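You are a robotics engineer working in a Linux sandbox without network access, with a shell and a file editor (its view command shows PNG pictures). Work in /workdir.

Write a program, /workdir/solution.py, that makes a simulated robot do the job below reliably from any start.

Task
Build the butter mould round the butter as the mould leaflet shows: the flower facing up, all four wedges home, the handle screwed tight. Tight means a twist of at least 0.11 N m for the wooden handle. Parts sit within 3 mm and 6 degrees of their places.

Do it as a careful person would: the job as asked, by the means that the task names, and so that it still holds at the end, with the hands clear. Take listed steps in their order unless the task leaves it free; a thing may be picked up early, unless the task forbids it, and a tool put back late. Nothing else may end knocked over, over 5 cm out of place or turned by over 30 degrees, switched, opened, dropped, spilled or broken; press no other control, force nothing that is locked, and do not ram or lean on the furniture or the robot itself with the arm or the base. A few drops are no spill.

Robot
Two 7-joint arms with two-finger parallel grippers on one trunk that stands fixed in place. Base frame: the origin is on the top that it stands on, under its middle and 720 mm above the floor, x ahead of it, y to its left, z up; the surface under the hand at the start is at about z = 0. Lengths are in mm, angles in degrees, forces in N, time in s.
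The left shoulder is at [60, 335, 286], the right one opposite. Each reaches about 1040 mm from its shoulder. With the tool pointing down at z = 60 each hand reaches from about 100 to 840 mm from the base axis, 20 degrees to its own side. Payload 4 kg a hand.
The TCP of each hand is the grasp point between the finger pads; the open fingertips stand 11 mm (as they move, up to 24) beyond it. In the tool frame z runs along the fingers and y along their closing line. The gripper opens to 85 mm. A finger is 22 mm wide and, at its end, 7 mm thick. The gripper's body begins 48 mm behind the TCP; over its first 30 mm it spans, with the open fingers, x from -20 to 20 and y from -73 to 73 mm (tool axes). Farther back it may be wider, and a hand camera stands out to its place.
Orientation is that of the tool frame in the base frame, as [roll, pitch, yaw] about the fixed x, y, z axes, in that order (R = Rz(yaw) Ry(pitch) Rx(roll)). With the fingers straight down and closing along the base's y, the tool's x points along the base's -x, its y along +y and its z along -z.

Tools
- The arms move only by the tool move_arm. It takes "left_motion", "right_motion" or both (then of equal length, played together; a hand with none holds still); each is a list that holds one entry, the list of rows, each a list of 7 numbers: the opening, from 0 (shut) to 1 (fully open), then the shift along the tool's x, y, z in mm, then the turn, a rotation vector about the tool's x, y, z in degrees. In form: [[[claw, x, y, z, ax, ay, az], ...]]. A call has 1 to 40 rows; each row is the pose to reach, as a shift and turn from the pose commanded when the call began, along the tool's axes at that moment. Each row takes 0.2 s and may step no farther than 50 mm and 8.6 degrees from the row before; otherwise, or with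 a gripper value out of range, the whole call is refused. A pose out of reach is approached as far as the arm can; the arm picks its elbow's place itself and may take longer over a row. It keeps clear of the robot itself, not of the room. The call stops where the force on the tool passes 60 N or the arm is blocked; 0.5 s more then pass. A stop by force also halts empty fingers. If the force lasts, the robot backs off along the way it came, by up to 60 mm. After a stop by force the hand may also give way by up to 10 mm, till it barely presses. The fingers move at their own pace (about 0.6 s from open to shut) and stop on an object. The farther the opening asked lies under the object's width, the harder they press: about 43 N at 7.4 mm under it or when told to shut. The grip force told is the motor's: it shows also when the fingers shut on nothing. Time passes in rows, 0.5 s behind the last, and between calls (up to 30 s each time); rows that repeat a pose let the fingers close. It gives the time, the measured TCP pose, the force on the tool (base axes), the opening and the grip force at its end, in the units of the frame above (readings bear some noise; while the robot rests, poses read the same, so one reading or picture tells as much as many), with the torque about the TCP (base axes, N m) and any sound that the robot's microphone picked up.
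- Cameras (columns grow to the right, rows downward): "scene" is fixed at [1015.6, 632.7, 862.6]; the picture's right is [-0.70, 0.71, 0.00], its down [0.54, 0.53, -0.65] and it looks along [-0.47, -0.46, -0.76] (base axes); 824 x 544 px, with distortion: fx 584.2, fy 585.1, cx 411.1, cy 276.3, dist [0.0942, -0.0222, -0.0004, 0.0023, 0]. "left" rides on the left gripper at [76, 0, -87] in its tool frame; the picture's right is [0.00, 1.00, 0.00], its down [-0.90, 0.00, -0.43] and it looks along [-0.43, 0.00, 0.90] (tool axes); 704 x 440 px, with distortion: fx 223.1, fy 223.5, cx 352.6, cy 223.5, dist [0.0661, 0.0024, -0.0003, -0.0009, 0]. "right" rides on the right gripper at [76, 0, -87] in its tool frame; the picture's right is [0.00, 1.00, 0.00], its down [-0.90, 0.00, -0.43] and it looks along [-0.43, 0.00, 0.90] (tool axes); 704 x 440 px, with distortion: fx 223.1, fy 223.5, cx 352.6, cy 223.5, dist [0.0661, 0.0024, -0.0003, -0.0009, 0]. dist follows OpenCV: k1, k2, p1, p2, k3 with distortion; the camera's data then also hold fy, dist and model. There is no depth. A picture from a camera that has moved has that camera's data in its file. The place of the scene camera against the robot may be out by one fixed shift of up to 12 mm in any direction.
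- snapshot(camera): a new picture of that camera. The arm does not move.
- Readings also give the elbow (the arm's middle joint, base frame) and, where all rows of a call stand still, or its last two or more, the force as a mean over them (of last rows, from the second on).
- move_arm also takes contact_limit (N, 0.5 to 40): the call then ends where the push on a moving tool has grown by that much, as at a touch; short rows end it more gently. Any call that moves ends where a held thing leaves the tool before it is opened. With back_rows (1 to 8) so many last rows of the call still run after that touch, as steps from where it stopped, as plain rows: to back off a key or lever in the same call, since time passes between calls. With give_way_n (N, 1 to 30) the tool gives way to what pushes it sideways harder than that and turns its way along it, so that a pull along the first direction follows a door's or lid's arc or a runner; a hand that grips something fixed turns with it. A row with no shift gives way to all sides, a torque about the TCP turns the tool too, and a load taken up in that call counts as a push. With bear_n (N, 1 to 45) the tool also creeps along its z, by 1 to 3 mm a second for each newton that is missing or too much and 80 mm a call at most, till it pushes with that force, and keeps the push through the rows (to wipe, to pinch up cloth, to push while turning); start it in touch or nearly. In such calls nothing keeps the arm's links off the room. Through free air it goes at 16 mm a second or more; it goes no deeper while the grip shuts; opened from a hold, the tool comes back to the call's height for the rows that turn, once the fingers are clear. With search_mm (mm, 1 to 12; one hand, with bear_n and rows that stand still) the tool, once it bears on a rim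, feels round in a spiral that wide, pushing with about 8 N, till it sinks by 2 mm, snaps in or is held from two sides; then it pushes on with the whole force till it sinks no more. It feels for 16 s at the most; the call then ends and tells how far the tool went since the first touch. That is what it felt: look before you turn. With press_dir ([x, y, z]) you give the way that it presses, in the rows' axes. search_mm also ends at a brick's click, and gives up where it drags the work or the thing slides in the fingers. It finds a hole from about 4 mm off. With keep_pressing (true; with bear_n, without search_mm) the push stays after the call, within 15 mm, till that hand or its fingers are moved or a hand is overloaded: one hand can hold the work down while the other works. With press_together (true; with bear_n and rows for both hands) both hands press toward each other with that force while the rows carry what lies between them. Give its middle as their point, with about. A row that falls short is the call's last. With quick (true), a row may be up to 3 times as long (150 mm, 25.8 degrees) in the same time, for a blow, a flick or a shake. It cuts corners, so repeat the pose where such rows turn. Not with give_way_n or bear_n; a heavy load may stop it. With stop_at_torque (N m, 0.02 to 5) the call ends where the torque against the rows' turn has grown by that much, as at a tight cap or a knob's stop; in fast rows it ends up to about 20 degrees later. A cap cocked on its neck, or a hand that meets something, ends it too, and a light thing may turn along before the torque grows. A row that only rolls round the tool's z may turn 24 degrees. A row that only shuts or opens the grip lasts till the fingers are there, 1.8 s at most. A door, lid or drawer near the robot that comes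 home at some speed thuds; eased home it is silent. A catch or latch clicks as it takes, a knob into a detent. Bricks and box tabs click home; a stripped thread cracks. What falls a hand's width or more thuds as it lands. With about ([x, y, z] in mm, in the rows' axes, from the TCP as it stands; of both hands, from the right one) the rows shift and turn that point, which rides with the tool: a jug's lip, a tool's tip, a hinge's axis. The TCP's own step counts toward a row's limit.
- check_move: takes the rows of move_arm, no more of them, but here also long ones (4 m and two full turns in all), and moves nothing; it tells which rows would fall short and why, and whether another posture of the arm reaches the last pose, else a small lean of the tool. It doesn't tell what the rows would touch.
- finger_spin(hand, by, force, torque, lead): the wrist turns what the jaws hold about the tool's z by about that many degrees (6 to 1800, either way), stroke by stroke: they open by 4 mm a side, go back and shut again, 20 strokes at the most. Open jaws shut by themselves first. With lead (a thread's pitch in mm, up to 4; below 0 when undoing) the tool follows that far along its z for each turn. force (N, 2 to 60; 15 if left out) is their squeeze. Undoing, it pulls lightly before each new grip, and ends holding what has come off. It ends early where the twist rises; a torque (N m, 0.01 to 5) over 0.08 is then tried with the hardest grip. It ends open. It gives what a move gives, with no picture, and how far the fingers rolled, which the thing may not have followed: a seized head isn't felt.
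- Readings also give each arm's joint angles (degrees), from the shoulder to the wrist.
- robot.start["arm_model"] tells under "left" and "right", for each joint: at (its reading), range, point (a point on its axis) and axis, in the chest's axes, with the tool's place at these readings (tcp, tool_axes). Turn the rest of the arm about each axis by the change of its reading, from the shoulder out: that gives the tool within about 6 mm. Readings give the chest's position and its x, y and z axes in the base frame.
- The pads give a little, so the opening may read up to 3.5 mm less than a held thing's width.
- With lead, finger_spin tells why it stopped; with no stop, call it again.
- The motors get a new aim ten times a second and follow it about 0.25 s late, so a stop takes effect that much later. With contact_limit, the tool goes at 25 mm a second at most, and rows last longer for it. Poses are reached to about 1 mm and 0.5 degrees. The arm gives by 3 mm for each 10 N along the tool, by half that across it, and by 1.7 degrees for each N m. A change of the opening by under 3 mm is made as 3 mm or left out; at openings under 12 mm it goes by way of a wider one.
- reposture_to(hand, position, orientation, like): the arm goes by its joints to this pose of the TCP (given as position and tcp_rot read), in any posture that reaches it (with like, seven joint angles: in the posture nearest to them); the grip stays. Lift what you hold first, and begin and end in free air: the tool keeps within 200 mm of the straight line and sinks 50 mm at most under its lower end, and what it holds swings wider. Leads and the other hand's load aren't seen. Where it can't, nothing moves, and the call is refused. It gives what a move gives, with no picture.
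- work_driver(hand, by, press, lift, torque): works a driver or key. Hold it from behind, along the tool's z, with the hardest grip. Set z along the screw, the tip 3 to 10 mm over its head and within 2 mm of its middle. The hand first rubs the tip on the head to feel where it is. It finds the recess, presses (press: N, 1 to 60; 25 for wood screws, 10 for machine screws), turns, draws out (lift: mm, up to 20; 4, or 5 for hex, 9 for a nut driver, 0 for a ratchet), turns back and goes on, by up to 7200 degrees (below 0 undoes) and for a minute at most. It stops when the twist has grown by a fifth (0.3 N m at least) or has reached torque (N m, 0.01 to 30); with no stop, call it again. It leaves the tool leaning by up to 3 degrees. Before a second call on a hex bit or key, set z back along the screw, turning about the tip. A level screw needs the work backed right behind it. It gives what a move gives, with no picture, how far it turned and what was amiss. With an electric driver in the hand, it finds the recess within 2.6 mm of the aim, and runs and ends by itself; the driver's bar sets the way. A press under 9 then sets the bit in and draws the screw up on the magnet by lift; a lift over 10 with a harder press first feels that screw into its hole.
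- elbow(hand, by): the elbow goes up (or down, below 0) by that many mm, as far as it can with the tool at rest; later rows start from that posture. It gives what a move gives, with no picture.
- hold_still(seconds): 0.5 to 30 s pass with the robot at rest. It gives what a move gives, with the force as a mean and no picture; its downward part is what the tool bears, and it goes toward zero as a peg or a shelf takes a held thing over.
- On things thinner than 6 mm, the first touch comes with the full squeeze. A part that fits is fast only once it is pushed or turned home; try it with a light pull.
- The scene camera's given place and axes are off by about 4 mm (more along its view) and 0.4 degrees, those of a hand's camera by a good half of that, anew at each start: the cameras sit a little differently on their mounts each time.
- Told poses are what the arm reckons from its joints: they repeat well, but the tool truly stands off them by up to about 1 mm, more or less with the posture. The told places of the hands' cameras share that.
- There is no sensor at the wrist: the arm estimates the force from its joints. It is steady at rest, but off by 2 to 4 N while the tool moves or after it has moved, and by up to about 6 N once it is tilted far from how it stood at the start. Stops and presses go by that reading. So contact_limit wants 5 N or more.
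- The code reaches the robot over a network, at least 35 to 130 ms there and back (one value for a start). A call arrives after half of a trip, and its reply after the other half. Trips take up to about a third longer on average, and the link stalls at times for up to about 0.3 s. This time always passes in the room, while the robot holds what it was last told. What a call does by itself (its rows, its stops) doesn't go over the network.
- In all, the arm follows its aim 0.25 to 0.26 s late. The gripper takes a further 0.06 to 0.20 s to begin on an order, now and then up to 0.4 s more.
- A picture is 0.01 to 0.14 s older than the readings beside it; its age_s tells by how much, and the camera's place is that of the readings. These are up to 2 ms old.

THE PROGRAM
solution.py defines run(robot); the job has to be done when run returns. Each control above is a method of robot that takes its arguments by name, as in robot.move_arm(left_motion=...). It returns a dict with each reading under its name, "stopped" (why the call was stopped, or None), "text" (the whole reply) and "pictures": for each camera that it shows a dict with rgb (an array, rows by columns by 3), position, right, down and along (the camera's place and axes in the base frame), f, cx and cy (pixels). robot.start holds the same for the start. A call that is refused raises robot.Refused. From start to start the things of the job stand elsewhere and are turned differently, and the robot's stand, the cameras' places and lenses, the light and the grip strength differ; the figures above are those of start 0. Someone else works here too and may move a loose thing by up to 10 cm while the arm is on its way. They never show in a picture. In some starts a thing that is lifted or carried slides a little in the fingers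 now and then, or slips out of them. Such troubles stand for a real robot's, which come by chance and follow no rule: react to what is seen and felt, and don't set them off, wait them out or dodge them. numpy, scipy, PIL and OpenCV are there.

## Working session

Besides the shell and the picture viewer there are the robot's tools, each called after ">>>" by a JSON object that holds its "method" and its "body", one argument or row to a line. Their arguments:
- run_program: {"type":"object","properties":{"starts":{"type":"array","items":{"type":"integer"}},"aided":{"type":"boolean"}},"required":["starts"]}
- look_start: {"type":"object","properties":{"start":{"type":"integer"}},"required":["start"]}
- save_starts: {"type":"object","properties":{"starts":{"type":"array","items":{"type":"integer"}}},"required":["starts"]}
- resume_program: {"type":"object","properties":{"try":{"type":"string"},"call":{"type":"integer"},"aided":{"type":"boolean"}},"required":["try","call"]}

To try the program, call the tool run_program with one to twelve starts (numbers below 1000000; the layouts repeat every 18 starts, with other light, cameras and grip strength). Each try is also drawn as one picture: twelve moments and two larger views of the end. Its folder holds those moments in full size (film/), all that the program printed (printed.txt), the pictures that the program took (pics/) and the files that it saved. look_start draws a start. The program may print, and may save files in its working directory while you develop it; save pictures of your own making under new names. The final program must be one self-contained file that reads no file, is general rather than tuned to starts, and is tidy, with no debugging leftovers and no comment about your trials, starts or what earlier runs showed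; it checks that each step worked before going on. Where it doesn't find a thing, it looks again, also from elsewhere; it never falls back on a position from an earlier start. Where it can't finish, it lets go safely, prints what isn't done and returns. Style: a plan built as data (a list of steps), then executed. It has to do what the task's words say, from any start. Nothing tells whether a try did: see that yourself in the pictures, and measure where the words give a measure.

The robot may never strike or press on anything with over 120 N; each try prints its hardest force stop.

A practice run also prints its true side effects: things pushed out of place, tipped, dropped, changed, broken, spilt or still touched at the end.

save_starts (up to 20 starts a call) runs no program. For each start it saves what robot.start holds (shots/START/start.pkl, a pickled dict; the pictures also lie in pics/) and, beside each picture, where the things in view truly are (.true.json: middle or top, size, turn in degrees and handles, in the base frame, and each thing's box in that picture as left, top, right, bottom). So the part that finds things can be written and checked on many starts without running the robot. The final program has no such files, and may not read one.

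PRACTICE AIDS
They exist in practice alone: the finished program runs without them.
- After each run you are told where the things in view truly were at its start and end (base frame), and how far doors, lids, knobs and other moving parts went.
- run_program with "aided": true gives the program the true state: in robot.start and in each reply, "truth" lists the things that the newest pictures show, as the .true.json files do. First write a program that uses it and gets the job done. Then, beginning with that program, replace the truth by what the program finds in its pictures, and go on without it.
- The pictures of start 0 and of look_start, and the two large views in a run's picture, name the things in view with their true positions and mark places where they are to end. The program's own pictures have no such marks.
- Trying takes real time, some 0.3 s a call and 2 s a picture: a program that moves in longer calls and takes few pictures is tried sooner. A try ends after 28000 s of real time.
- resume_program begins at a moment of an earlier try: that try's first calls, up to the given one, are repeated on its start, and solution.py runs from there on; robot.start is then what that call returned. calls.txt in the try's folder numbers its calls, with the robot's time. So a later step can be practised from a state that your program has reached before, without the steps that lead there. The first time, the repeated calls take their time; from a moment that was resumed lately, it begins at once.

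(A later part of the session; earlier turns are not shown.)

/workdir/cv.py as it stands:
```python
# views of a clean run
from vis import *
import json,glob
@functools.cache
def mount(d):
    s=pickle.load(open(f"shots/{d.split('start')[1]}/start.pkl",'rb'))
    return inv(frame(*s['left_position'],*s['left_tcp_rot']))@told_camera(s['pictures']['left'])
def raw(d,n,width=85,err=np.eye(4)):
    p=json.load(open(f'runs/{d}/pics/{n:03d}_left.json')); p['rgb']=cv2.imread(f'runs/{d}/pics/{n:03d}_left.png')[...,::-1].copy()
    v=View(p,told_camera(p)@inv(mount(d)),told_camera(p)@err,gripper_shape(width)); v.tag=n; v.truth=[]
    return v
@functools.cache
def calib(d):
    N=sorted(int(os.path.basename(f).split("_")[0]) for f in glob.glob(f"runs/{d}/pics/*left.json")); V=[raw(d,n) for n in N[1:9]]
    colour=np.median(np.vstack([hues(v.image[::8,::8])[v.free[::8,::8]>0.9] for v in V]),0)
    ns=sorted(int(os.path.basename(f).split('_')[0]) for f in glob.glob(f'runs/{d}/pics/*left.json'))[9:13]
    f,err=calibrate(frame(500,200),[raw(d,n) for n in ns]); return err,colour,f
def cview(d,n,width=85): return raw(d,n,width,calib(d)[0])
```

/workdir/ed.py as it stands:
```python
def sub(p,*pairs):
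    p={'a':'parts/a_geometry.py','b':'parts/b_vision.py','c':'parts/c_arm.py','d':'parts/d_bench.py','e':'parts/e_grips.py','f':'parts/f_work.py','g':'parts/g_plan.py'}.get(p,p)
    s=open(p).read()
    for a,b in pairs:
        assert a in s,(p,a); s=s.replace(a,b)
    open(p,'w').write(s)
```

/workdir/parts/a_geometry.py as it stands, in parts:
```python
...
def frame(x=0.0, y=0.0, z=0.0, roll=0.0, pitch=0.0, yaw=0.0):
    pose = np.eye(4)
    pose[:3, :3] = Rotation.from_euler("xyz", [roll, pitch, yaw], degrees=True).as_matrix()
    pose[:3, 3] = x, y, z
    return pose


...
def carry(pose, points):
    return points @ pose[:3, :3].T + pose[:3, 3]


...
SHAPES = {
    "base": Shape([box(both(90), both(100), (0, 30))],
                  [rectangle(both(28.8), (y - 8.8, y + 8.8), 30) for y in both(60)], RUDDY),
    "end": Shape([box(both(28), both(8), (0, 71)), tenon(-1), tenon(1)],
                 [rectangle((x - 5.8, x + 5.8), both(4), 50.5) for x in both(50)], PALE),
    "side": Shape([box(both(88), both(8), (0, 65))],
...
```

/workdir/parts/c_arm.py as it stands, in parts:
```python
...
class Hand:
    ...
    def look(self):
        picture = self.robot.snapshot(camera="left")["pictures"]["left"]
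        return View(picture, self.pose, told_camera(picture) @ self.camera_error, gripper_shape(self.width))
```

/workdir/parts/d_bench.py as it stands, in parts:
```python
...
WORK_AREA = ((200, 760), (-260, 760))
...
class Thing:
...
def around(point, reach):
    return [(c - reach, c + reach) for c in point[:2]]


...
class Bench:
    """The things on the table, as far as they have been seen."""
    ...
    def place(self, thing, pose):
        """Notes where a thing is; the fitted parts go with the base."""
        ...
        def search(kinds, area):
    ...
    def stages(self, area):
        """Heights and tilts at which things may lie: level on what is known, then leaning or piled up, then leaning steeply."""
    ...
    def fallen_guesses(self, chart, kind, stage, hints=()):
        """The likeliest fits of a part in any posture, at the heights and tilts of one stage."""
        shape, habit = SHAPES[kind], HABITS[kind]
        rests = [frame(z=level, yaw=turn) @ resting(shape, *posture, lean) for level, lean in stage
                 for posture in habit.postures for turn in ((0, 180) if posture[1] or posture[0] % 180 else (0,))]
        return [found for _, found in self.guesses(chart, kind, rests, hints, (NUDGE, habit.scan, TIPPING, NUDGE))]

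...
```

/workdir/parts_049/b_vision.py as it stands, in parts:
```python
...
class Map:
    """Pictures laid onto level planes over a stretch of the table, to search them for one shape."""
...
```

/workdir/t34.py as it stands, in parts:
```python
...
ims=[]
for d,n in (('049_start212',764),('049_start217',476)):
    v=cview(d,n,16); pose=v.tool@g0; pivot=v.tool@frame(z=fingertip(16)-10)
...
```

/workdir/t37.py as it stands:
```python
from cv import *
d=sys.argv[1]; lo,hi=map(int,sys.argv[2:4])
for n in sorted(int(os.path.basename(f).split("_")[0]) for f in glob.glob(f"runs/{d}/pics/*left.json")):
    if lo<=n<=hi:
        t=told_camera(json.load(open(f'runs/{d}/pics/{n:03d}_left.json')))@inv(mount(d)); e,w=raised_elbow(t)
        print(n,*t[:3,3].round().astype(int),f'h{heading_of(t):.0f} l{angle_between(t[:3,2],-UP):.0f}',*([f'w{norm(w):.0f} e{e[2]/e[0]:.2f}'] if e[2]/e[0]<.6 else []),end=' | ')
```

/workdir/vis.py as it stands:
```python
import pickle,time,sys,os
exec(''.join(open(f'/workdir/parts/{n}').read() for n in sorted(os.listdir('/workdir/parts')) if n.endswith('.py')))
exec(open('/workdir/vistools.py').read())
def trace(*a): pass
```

```bash
cd /workdir && python3 - <<'E'
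from ed import sub
sub('f',("        elif bench.things:\n            self.search(views, WORK_AREA","        else:\n            self.search(views, WORK_AREA"))
E
cat > t40.py <<'E'
from cv import *
d='049_start212'; err,colour,f=calib(d)
b=Bench(); b.table_colour=colour
def put(k,p): b.place(next(t for t in b.lost if t.kind==k),p)
put('rack',frame(510,465)); put('base',frame(500,200)); put('leaflet',frame(252,237,yaw=-1))
for N,c in (((824,826,828),(650,504)),((831,833,835),(651,503)),((839,841,843),(649,503)),((885,887,889),(360,330)),((945,947,949),(350,331)),((993,995,998),(340,330))):
    close=[cview(d,n) for n in N]; area=around(c,30); t=time.time()
    R=sorted(b.fallen_guesses(Map(SHAPES['wedge'],close,area,colour),'wedge',b.stages(area)[0]),key=lambda r:-r.count*(r.quality-.3))
    print(N,round(time.time()-t,1),[(round(float(r.quality),2),r.count,carry(r.pose,SHAPES['wedge'].middle).round().tolist(),Thing('wedge',r.pose).posture) for r in R[:2]])
E
python3 t40.py
cat > nm.py <<'E'
# nm.py run pic...: call numbers of pictures
import sys,glob,os
d=sys.argv[1]; N=sorted(int(os.path.basename(f).split("_")[0]) for f in glob.glob(f"runs/{d}/pics/*left.json"))[1:]
L=[l.split() for l in open(f'runs/{d}/calls.txt')]; C=[int(l[0]) for l in L if l[-1]=='snapshot']
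print(len(N),len(C),{p:C[N.index(int(p))] for p in sys.argv[2:]})
E
python3 nm.py 049_start212 176 180 758 764; python3 nm.py 049_start210 165 177 191 195 198 211;  python3 nm.py 049_start217 318 320 328; python3 t37.py 049_start212 150 178; echo; python3 t37.py 049_start216 230 400
```

```text
(824, 826, 828) 7.3 [(0.52, 240, [649.0, 503.0, 8.0], (90, 0, 0)), (0.57, 182, [631.0, 477.0, 3.0], (90, 0, 0))]
(831, 833, 835) 7.0 [(0.55, 241, [649.0, 503.0, 8.0], (90, 0, 0)), (0.54, 223, [649.0, 503.0, 8.0], (90, 0, 0))]
(839, 841, 843) 7.3 [(0.62, 198, [631.0, 518.0, 3.0], (90, 0, 0)), (0.55, 231, [649.0, 503.0, 8.0], (90, 0, 0))]
(885, 887, 889) 6.9 [(0.39, 179, [362.0, 332.0, 11.0], (90, 0, 0)), (0.38, 187, [362.0, 337.0, 11.0], (90, 0, 0))]
(945, 947, 949) 7.3 [(0.45, 204, [350.0, 334.0, 7.0], (0, -90, 90)), (0.5, 128, [353.0, 330.0, 12.0], (90, 0, 0))]
(993, 995, 998) 7.2 [(0.34, 39, [336.0, 330.0, 11.0], (90, 0, 0)), (0.37, 12, [336.0, 316.0, 4.0], (90, 0, 0))]
339 339 {'176': 148, '180': 152, '758': 703, '764': 709}
195 195 {'165': 139, '177': 150, '191': 162, '195': 165, '198': 168, '211': 180}
169 169 {'318': 280, '320': 282, '328': 290}
157 428 246 135 h-90 l0 | 159 565 -15 143 h-95 l0 | 161 594 -72 119 h-96 l0 | 173 632 6 186 h90 l0 | 176 582 7 186 h-0 l0 | 
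230 521 185 154 h0 l0 | 232 554 448 151 h6 l0 | 234 605 488 126 h6 l0 | 241 451 259 179 h1 l0 | 243 454 260 158 h1 l1 | 247 455 260 182 h1 l1 | 249 454 260 157 h1 l1 | 253 455 260 181 h1 l2 | 256 454 260 159 h1 l0 | 260 455 260 183 h1 l1 | 262 455 261 158 h1 l0 | 268 609 490 191 h31 l1 | 273 493 340 170 h90 l0 | 275 443 340 170 h0 l0 | 277 503 240 170 h0 l0 | 279 443 231 170 h-90 l0 | 282 575 431 151 h30 l0 | 284 605 489 126 h30 l0 | 292 610 529 170 h90 l0 | 294 560 530 170 h0 l0 | 296 620 429 170 h0 l0 | 298 560 420 170 h-90 l0 | 301 622 512 136 h-90 l0 | 303 580 487 136 h0 l0 | 305 622 462 136 h90 l0 | 307 549 452 150 h1 l0 | 309 604 488 124 h1 l0 | 316 450 261 181 h0 l0 | 318 450 261 156 h0 l0 | 323 405 225 155 h1 l0 | 325 551 494 151 h5 l0 | 327 603 533 126 h5 l0 | 334 449 141 181 h-0 l0 | 336 452 140 160 h-0 l1 | 341 406 104 154 h0 l0 | 343 451 507 121 h2 l0 | 345 505 545 96 h3 l0 | 352 500 201 163 h-89 l0 | 354 501 200 139 h-90 l0 | 359 466 245 167 h-90 l0 | 362 642 285 111 h78 l0 | 364 614 355 85 h78 l8 | 371 486 531 79 h25 l7 | 377 539 495 97 h115 l0 | 381 508 480 72 h115 l46 | 391 458 533 96 h27 l40 | 397 395 495 130 h0 l0 | 400 450 530 105 h0 l0 | 
```

```bash
cd /workdir; ls; wc -l parts/*.py; cat final.sh build.sh; cat t40.py
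```

```text
__pycache__
an_b.py
build.sh
col.py
crop.py
cs.py
cv.py
dev.json
dev_tail.py
devlib.py
ed.py
ev.py
exp_butter.py
fin.py
final.sh
final_049.py
first_held.pkl
he.pkl
lg.py
m1.py
m2.py
m3.py
m4.py
m5.py
m6.py
m7.py
meas.py
mont.py
nm.py
parts
parts_049
parts_bak6
parts_v2
pics
pl.py
r.txt
runs
s.txt
sf.py
shots
sim_offline.py
solution.py
start0
t1.py
t10.py
t11.py
t12.py
t13.py
t14.py
t2.py
t20.py
t21.py
t22.py
t23.py
t24.py
t25.py
t26.py
t27.py
t28.py
t29.py
t3.py
t30.py
t31.py
t32.py
t33.py
t34.py
t35.py
t36.py
t37.py
t38.py
t39.py
t4.py
t40.py
t5.py
t6.py
t7.py
t8.py
t9.py
v
vis.py
vistools.py
x1.py
x2.py
x3.py
x4.py
  233 parts/a_geometry.py
  298 parts/b_vision.py
  176 parts/c_arm.py
  349 parts/d_bench.py
  185 parts/e_grips.py
  558 parts/f_work.py
   41 parts/g_plan.py
 1840 total
#!/bin/bash
cd /workdir; cat parts/[a-z]_*.py | grep -v -E '^\s*trace\(' > solution.py
python3 -m py_compile solution.py && echo final built; python3 -m pyflakes solution.py 2>&1 | head; grep -n -E "trace|open\(|DEV" solution.py | grep -v is_open; wc -l solution.py; awk 'length>130' solution.py | wc -l
#!/bin/bash
# usage: build.sh '{"until":3}'
cd /workdir; echo "${1:-{\}}" > dev.json
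cat parts/[a-z]_*.py dev_tail.py > solution.py; python3 -m py_compile solution.py && echo built
from cv import *
d='049_start212'; err,colour,f=calib(d)
b=Bench(); b.table_colour=colour
def put(k,p): b.place(next(t for t in b.lost if t.kind==k),p)
put('rack',frame(510,465)); put('base',frame(500,200)); put('leaflet',frame(252,237,yaw=-1))
for N,c in (((824,826,828),(650,504)),((831,833,835),(651,503)),((839,841,843),(649,503)),((885,887,889),(360,330)),((945,947,949),(350,331)),((993,995,998),(340,330))):
    close=[cview(d,n) for n in N]; area=around(c,30); t=time.time()
    R=sorted(b.fallen_guesses(Map(SHAPES['wedge'],close,area,colour),'wedge',b.stages(area)[0]),key=lambda r:-r.count*(r.quality-.3))
    print(N,round(time.time()-t,1),[(round(float(r.quality),2),r.count,carry(r.pose,SHAPES['wedge'].middle).round().tolist(),Thing('wedge',r.pose).posture) for r in R[:2]])
```

```bash
cd /workdir; diff -u parts_049/ parts/ | head -400
```

```text
diff -u parts_049/a_geometry.py parts/a_geometry.py
--- parts_049/a_geometry.py	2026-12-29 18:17:48.465929487 +0000
+++ parts/a_geometry.py	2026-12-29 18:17:48.531998224 +0000
@@ -200,8 +200,8 @@
     "butter": Shape([rounded_box(49.7, 26, 38, 3)], [], YELLOW),
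     "lid": Shape([box(both(50.8), both(26.9), (0, 14.6)), lathe((13, 13), (13, 28.3)),
                   lathe((5, 27), (5, 39.8), (3.1, 42.8))], [ring(3.1, 42.8, 8)], PALE),
-    "wedge": Shape([box(both(4.7), both(7.7), (30, 69.7)),
-                    np.vstack([box(both(4.8), both(3.4), (6, 31)), box(both(1.5), both(3.2), (0,))])],
+    "wedge": Shape([box(both(4), both(7.7), (30.5, 70.2)),
+                    np.vstack([box(both(4.4), both(3.4), (6.8, 31.5)), box(both(1.3), both(3.2), (0,))])],
                    [], DARK, 3.0),
     "handle": Shape([lathe((13, 0), (13, 16.5)),
                      lathe((13, 15.6), (16.9, 24), (17.9, 33), (17.5, 42), (15, 48.5), (6.5, 52))],
diff -u parts_049/c_arm.py parts/c_arm.py
--- parts_049/c_arm.py	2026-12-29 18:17:48.466026237 +0000
+++ parts/c_arm.py	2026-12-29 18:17:48.532700234 +0000
@@ -43,14 +43,27 @@
     return along * way + np.sqrt(UPPER_ARM ** 2 - along ** 2) * unit(UP - way * way[2]), wrist
 
 
+def is_too_far(tool):
+    """Whether the arm would be nearly straight, or the upper arm too low to pass over the leaflet."""
+    elbow, wrist = raised_elbow(tool)
+    return norm(wrist) > 725 or elbow[2] < 0.43 * elbow[0]
+
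+
+def within_reach(tool):
+    """The tool drawn toward the shoulder as far as is needed."""
+    while is_too_far(tool) and norm(way := (SHOULDER - tool[:3, 3])[:2]) > 300:
+        tool = frame(*4 * unit(way)) @ tool
+    return tool
+
+
 def strain(tool):
     """How awkward a pose of the tool is; inf if a joint is at its end, or the camera or the elbow hangs low."""
     lean, turn = angle_between(tool[:3, 2], -UP), abs(wrist_angle(tool))
-    if lean > 57 or tool[2, 0] < -0.66 or turn > 155:
+    if lean > 57 or tool[2, 0] < -0.66 or turn > 155 or is_too_far(tool):
         return np.inf
     elbow, wrist = raised_elbow(tool)
     hinge, bend = np.cross(wrist - elbow, tool[:3, 2]), angle_between(wrist - elbow, tool[:3, 2])
-    if (min(norm(wrist), norm(wrist - 70 * tool[:3, 2])) < 256 or norm(wrist) > 725 or bend > 108 or elbow[2] < 0.43 * elbow[0]
+    if (min(norm(wrist), norm(wrist - 70 * tool[:3, 2])) < 256 or bend > 108
             or angle_between(hinge, np.cross(UP, wrist)) > 75 or angle_between(hinge, -tool[:3, 1]) > 158):
         return np.inf
     return (lean / 30) ** 2 + turn / 100 + (15 / bend) ** 2
@@ -109,7 +122,7 @@
 
     def straighten(self):
         """Goes up high and brings the joints into the middle of their ranges."""
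-        self.move((raised(self.aim, REST[2] - self.aim[2, 3]), 30))
+        self.move((within_reach(raised(self.aim, REST[2] - self.aim[2, 3])), 30))
         self.call(self.robot.reposture_to, hand="left", position=REST, orientation=[180, 0, 0], like=REST_JOINTS)
 
     def is_contorted(self):
diff -u parts_049/d_bench.py parts/d_bench.py
--- parts_049/d_bench.py	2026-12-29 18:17:48.466041477 +0000
+++ parts/d_bench.py	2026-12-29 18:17:48.533267115 +0000
@@ -141,6 +141,7 @@
 
     def __init__(self):
         self.things, self.table_colour = [], None
+        self.in_vain = []       # things as they were thought to lie when the fingers tried for them
         self.lost = [Thing(kind, frame(*HANDY_SPOT)) for kind, habit in HABITS.items() for _ in range(habit.number)]
 
     def of_kind(self, *kinds):
@@ -230,6 +231,11 @@
                 return False
         return carry(thing.pose, thing.shape.corners)[:, 2].min() > -4
 
+    def is_credible(self, thing):
+        """Whether a thing could lie there, and has not been tried for there too often."""
+        tries = sum(other.kind == thing.kind and norm(other.middle - thing.middle) < 25 for other in self.in_vain)
+        return tries < 5 and self.has_room_for(thing)
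+
     def is_afloat(self, shape, pose):
         return min(self.clearance(shape, pose), carry(pose, shape.corners)[:, 2].min()) > 4
 
@@ -237,7 +243,7 @@
         """Takes good guesses for lost things, those that explain the most edges first."""
         for kind, found in sorted(guesses, key=lambda guess: -guess[1].count * (guess[1].quality - HABITS[guess[0]].sure)):
             thing = next((thing for thing in self.lost if thing.kind == kind), None)
-            if thing and found.quality > thing.habit.sure and self.has_room_for(Thing(kind, found.pose)):
+            if thing and found.quality > thing.habit.sure and self.is_credible(Thing(kind, found.pose)):
                 self.place(thing, found.pose)
                 trace("found", thing, found)
 
@@ -262,14 +268,25 @@
                 if places := [thing.middle for thing in self.of_kind(*load)]:
                     search(kinds, around((np.min(places, 0) + np.max(places, 0)) / 2, reach))
 
-    def suspects(self, views, area, hints, depth):
-        """Things as they may lie in an area: level on what is known, then leaning or piled up, then leaning steeply."""
+    def stages(self, area):
+        """Heights and tilts at which things may lie: level on what is known, then leaning or piled up, then leaning steeply."""
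         grid = np.array(list(itertools.product(*(np.arange(low, high, 5.0) for low, high in area))))
         heights, cells = np.unique((self.ground(grid, *self.of_kind("leaflet")) / 5).round() * 5, return_counts=True)
         levels = {0, 10, *heights[(cells > 40) & (heights < 100)]}
-        stages = [[*itertools.product(levels, leans(0))],
-                  [*itertools.product(levels, leans(13, 26)), *itertools.product(range(18, 100, 8), leans(0))],
-                  [*itertools.product(levels, leans(39))]]
+        return [[*itertools.product(levels, leans(0))],
+                [*itertools.product(levels, leans(13, 26)), *itertools.product(range(18, 100, 8), leans(0))],
+                [*itertools.product(levels, leans(39))]]
+
+    def fallen_guesses(self, chart, kind, stage, hints=()):
+        """The likeliest fits of a part in any posture, at the heights and tilts of one stage."""
+        shape, habit = SHAPES[kind], HABITS[kind]
+        rests = [frame(z=level, yaw=turn) @ resting(shape, *posture, lean) for level, lean in stage
+                 for posture in habit.postures for turn in ((0, 180) if posture[1] or posture[0] % 180 else (0,))]
+        return [found for _, found in self.guesses(chart, kind, rests, hints, (NUDGE, habit.scan, TIPPING, NUDGE))]
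+
+    def suspects(self, views, area, hints, depth):
+        """Parts as they may lie in an area, stage by stage."""
+        stages = self.stages(area)
         charts, named = {kind: Map(SHAPES[kind], views, area, self.table_colour) for kind in hints}, []
         for stage, kind in itertools.product(stages[:depth], hints):
             shape, habit = SHAPES[kind], HABITS[kind]
@@ -277,13 +294,10 @@
                 rests = [frame(yaw=turn) @ resting(shape) for turn in habit.turns]
                 self.admit(self.guesses(charts[kind], kind, rests) if stage is stages[0] else [])
                 continue
-            rests = [frame(z=level, yaw=turn) @ resting(shape, *posture, lean) for level, lean in stage
-                     for posture in habit.postures for turn in ((0, 180) if posture[1] or posture[0] % 180 else (0,))]
-            guesses = self.guesses(charts[kind], kind, rests, hints[kind], (NUDGE, habit.scan, TIPPING, NUDGE))
             ranked = sorted(((found.quality - 0.12 * self.is_afloat(shape, found.pose), Thing(kind, found.pose))
-                             for _, found in guesses), key=lambda entry: -entry[0])
+                             for found in self.fallen_guesses(charts[kind], kind, stage, hints[kind])), key=lambda entry: -entry[0])
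             fresh = (thing for merit, thing in ranked if merit > (0.5 if stage is stages[0] else 0.38)
-                     and self.has_room_for(thing) and not any(thing.coincides_with(other) for other in named))
+                     and self.is_credible(thing) and not any(thing.coincides_with(other) for other in named))
             for thing in itertools.islice(fresh, 2):
                 named.append(thing)
                 yield thing
diff -u parts_049/f_work.py parts/f_work.py
--- parts_049/f_work.py	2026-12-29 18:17:48.466060927 +0000
+++ parts/f_work.py	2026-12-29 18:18:58.956153995 +0000
@@ -10,7 +10,7 @@
 ROUND_THE_BASE = [(0, 0, 200, 0), (0, 0, 135, 90), (0, 0, 135, 0), (0, 0, 135, -90)]
 ROUND_A_SPOT = [(20, 60, 170, 90), (-30, 60, 170, 0), (30, -40, 170, 0), (-30, -50, 170, -90)]
 SHIFTS = [(0, 0), (45, 50), (-40, -45), (-35, 50), (45, -45)]
-NUDGES = [(0, 0), (0.8, 0.4), (-0.5, -0.4), (0.9, -0.2)]
+NUDGES = [(0, 0), (0.8, 0.4), (-0.5, -0.4), (1.8, -0.2)]
 SOFT_SQUEEZE = 1.45         # the farthest under the butter's width that the fingers are asked to shut
 LEAST_CHANGE = 2.25         # of the opening, that is still made (as 3 mm)
 TWIST, PITCH, STROKE = 0.16, 2, 155     # for the handle: N m, mm a turn and degrees at a time
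@@ -49,7 +49,8 @@
 
     def travel(self, goal):
         """Goes up, across and down to the goal by the lowest way that is clear; the hand turns while it hangs plumb."""
-        hand = self.hand
+        hand, thing = self.hand, self.held
+        margin = 14 + (0.3 * thing.shape.radius if thing and thing.posture != UPRIGHT else 0)      # it may swing in the fingers
         for _ in range(3):
             start, opening = hand.aim, max(hand.width, hand.opening)
             floor = 30 * (norm(start[:2, 3] - goal[:2, 3]) > 90)
@@ -57,20 +58,21 @@
                 across = [raised(pose, max(0, height - pose[2, 3])) for pose in (start, goal)]
                 if abs(wrist_angle(start) - wrist_angle(goal)) > 15:
                     across[1:1] = map(plumb, list(across))
+                across = list(map(within_reach, across))
                 poses = [across[0], *(pose for ends in itertools.pairwise(across) for pose in between(*ends, 25))]
-                if all(self.clearance(pose, opening, floor) > 14 for pose in poses[::-1]):
+                if all(self.clearance(pose, opening, floor) > margin for pose in poses[::-1]):
                     break
             stops = [pose for pose, after in itertools.pairwise([*across, goal])
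                      if min(norm(change_between(pose, other)) for other in (start, after)) > 3] + [goal]
-            if self.go(*((pose, STEADY if self.held else FAST) for pose in stops)):
+            if self.go(*((pose, STEADY if thing else FAST) for pose in stops)):
                 return
 
     def look_from(self, pose):
         if self.hand.is_contorted():
             self.hand.straighten()
-        while self.clearance(pose, self.hand.opening) < 15:
+        while self.clearance(within_reach(pose), self.hand.opening) < 15:
             pose = raised(pose, 8)
-        self.travel(pose)
+        self.travel(within_reach(pose))
         self.hand.raise_elbow()
         return self.hand.look()
 
@@ -89,9 +91,10 @@
         self.surveys += 1
         if bench.table_colour is None:
             views += self.calibrate(views)
-        bench.take_stock(views)
-        if self.surveys > 1:
+        else:
             self.search(views, WORK_AREA, 1 + (self.surveys > 4))
+        bench.take_stock(views)
+        bench.in_vain.clear()
 
     def calibrate(self, views):
         """Finds the base, and from close views of it how the camera sits on the hand; returns one of those views."""
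@@ -122,7 +125,7 @@
             self.fruitless = 0
 
     def believe(self, suspect, views):
-        """Looks closely at a suspect, and takes it, as it is or turned over, for a lost thing if the new views bear it out."""
+        """Looks closely at a suspect, and takes it, in whatever posture fits best, for a lost thing if the views bear it out."""
         bench, height = self.bench, carry(suspect.pose, suspect.shape.corners)[:, 2].max() + 55
         place = np.clip(suspect.middle[:2], *np.transpose(HANDY_AREA))
         close = [self.look_from(downward(*place, height, heading) @ frame(-25, heading / 5)) for heading in (-90, 0, 90)]
@@ -134,6 +137,8 @@
             over = frame(*suspect.shape.middle, roll=180) @ frame(*-suspect.shape.middle)
             fits.append(bench.refit(Thing(suspect.kind, fits[0].pose @ over), close))
             trace("over", fits[-1])
+        area = around(suspect.middle, 30)
+        fits += bench.fallen_guesses(Map(suspect.shape, close, area, bench.table_colour), suspect.kind, bench.stages(area)[0])
         count, least = len(bench.lost), max(0.44, 0.55 - 0.02 * self.fruitless)
         bench.admit([(suspect.kind, found) for found in fits if found.quality > least])
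         return len(bench.lost) < count
@@ -154,6 +159,7 @@
     def fetch(self, thing, step, aside=False):
         """Picks a part up to fit it, or only sets it aside; one that lies fallen is first set upright in the open."""
         for _ in range(8):
+            self.bench.in_vain.append(Thing(thing.kind, thing.pose))
             plan = thing.misses < 2 and self.approach(thing, step, aside)
             if not plan:
                 self.draw_out(thing)
@@ -161,7 +167,7 @@
             (grip, place, is_seat), self.taken_from = plan, thing.pose
             thing.misses, thing.seated = thing.misses + 1, None
             self.grasp(thing, grip)
-            thing.misses = 0
+            thing.misses, self.bench.in_vain = 0, []
             self.lift()
             if is_seat:
                 self.grip = self.grip @ inv(place) @ self.seat_of(step)
@@ -264,15 +270,35 @@
             self.go((next(filter(is_open, ways), start), SLOW))
         self.go((raised(self.hand.aim, 14), 8))
 
+    def can_put(self, pose):
+        """Whether the arm can give the held thing this pose, as it sits in the fingers."""
+        tool, gripper = pose @ inv(self.grip), gripper_shape(round(self.hand.width))
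+        room = min(self.bench.clearance(gripper, tool, self.held), carry(tool, gripper.corners)[:, 2].min())
+        return room > -2 and strain(tool) < np.inf
+
+    def place_to_rest(self):
+        """A free place for the held thing, in a posture near its present one; else where it came from."""
+        thing = self.held
+        rests = [resting(thing.shape, *posture) @ turn for posture in thing.habit.postures for turn in (np.eye(4), HALF_TURN)]
+        for rest in sorted(rests, key=lambda rest: norm(rest[2, :3] - thing.pose[2, :3])):
+            if places := list(filter(self.can_put, itertools.islice(self.bench.free_places(thing, rest), 16))):
+                return min(places, key=lambda place: strain(place @ inv(self.grip)))
+        return self.taken_from
+
     def set_down(self, pose, hover=42):
-        """Lowers the held thing till it rests; if something is in the way, it goes back where it came from."""
+        """Lowers the held thing till it rests, elsewhere if it has turned too far in the fingers or something is in the way."""
         thing = self.held
         for pose in (pose, self.taken_from):
-            self.travel(raised(pose, hover) @ inv(self.grip))
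-            self.see_held(self.hand.look())
+            for _ in range(3):
+                self.travel(raised(pose, hover) @ inv(self.grip))
+                is_seen = self.see_held(self.hand.look())
+                if not self.can_put(pose):
+                    pose = self.place_to_rest()
+                if norm(change_between(raised(pose, hover), thing.pose)) < 8:
+                    break
             depth = 30 * (thing.kind == "wedge" and pose[2, 2] > 0.9)       # of a hole in the rail
             self.bring((raised(pose, depth + 4), SLOW), (raised(pose, depth - 4), CREEP), (raised(pose, -4), 3), touch=6)
-            if thing.middle[2] < carry(pose, thing.shape.middle)[2] + 6 + depth / 2:
+            if thing.middle[2] < carry(pose, thing.shape.middle)[2] + 6 + depth / 2 or not is_seen:
                 break
         self.let_go()
         thing.move_to(pose)
@@ -287,10 +313,7 @@
         hand, thing = self.hand, self.held
         hand.send(np.zeros((2, 6)))
         if thing and hand.holds_something() and self.taken_from is not None:
-            rest = min((resting(thing.shape, *thing.posture) @ turn for turn in (np.eye(4), HALF_TURN)),
-                       key=lambda rest: norm(rest[2, :3] - thing.pose[2, :3]))
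-            places = itertools.islice(self.bench.free_places(thing, rest), 12)
-            self.set_down(min(places, key=lambda place: strain(place @ inv(self.grip)), default=self.taken_from), 100)
+            self.set_down(self.place_to_rest(), 100)
         else:
             self.let_go(8 * (hand.squeeze > 0.7))
 
@@ -300,10 +323,15 @@
         """Updates how the held thing sits in the fingers, as it may have slid; returns whether it was made out."""
         thing, pose = self.held, view.tool @ self.grip
         pivot, others = view.tool @ frame(z=fingertip(self.hand.width) - 10), self.bench.solids(thing)
-        found = fit(thing.shape, pose, (0.5, 0.3, 0.6, 0.2, 0.3, 0.4), [view], others, pivot)
-        slid = fit(thing.shape, pose, (3, 0.5, 3, 0.5, 3, 2), [view], others, pivot, (8, 0, 13, 0, 12, 0))
-        trace("held", thing, found, [view], slid.quality, change_between(pivot, slid.pose @ inv(pose) @ pivot))
-        found = unless_beaten(found, slid, 0.06)
+
+        def slid(turn):
+            turned = pivot @ frame(pitch=turn) @ inv(pivot) @ pose
+            return fit(thing.shape, turned, (1.2, 0.5, 3, 0.5, 3, 2), [view], others, pivot, (8, 0, 13, 0, 12, 0))
+
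+        found = unless_beaten(fit(thing.shape, pose, (0.5, 0.3, 0.6, 0.2, 0.3, 0.4), [view], others, pivot), slid(0), 0.06)
+        if found.quality < 0.55:
+            found = unless_beaten(found, max(map(slid, (-66, -44, -22, 22, 44, 66)), key=lambda other: other.quality), 0.12)
+        trace("held", thing, found, [view], change_between(pivot, found.pose @ inv(pose) @ pivot))
         if found.quality > 0.4:
             self.grip, thing.pose = inv(view.tool) @ found.pose, found.pose
         return found.quality > 0.4
@@ -347,7 +375,7 @@
         self.travel(self.seat_of(step) @ far @ inv(self.grip))
         for _ in range(4):
             view = self.hand.look()
-            if not self.see_held(view):
+            if not self.see_held(view) or angle_between(self.grip[:3, 2], -UP) > 16:
                 raise Setback(f"the {step.name} does not sit in the fingers as it should", self.held)
             self.see_mould(view, step.host)
             goal = self.seat_of(step) @ near
```

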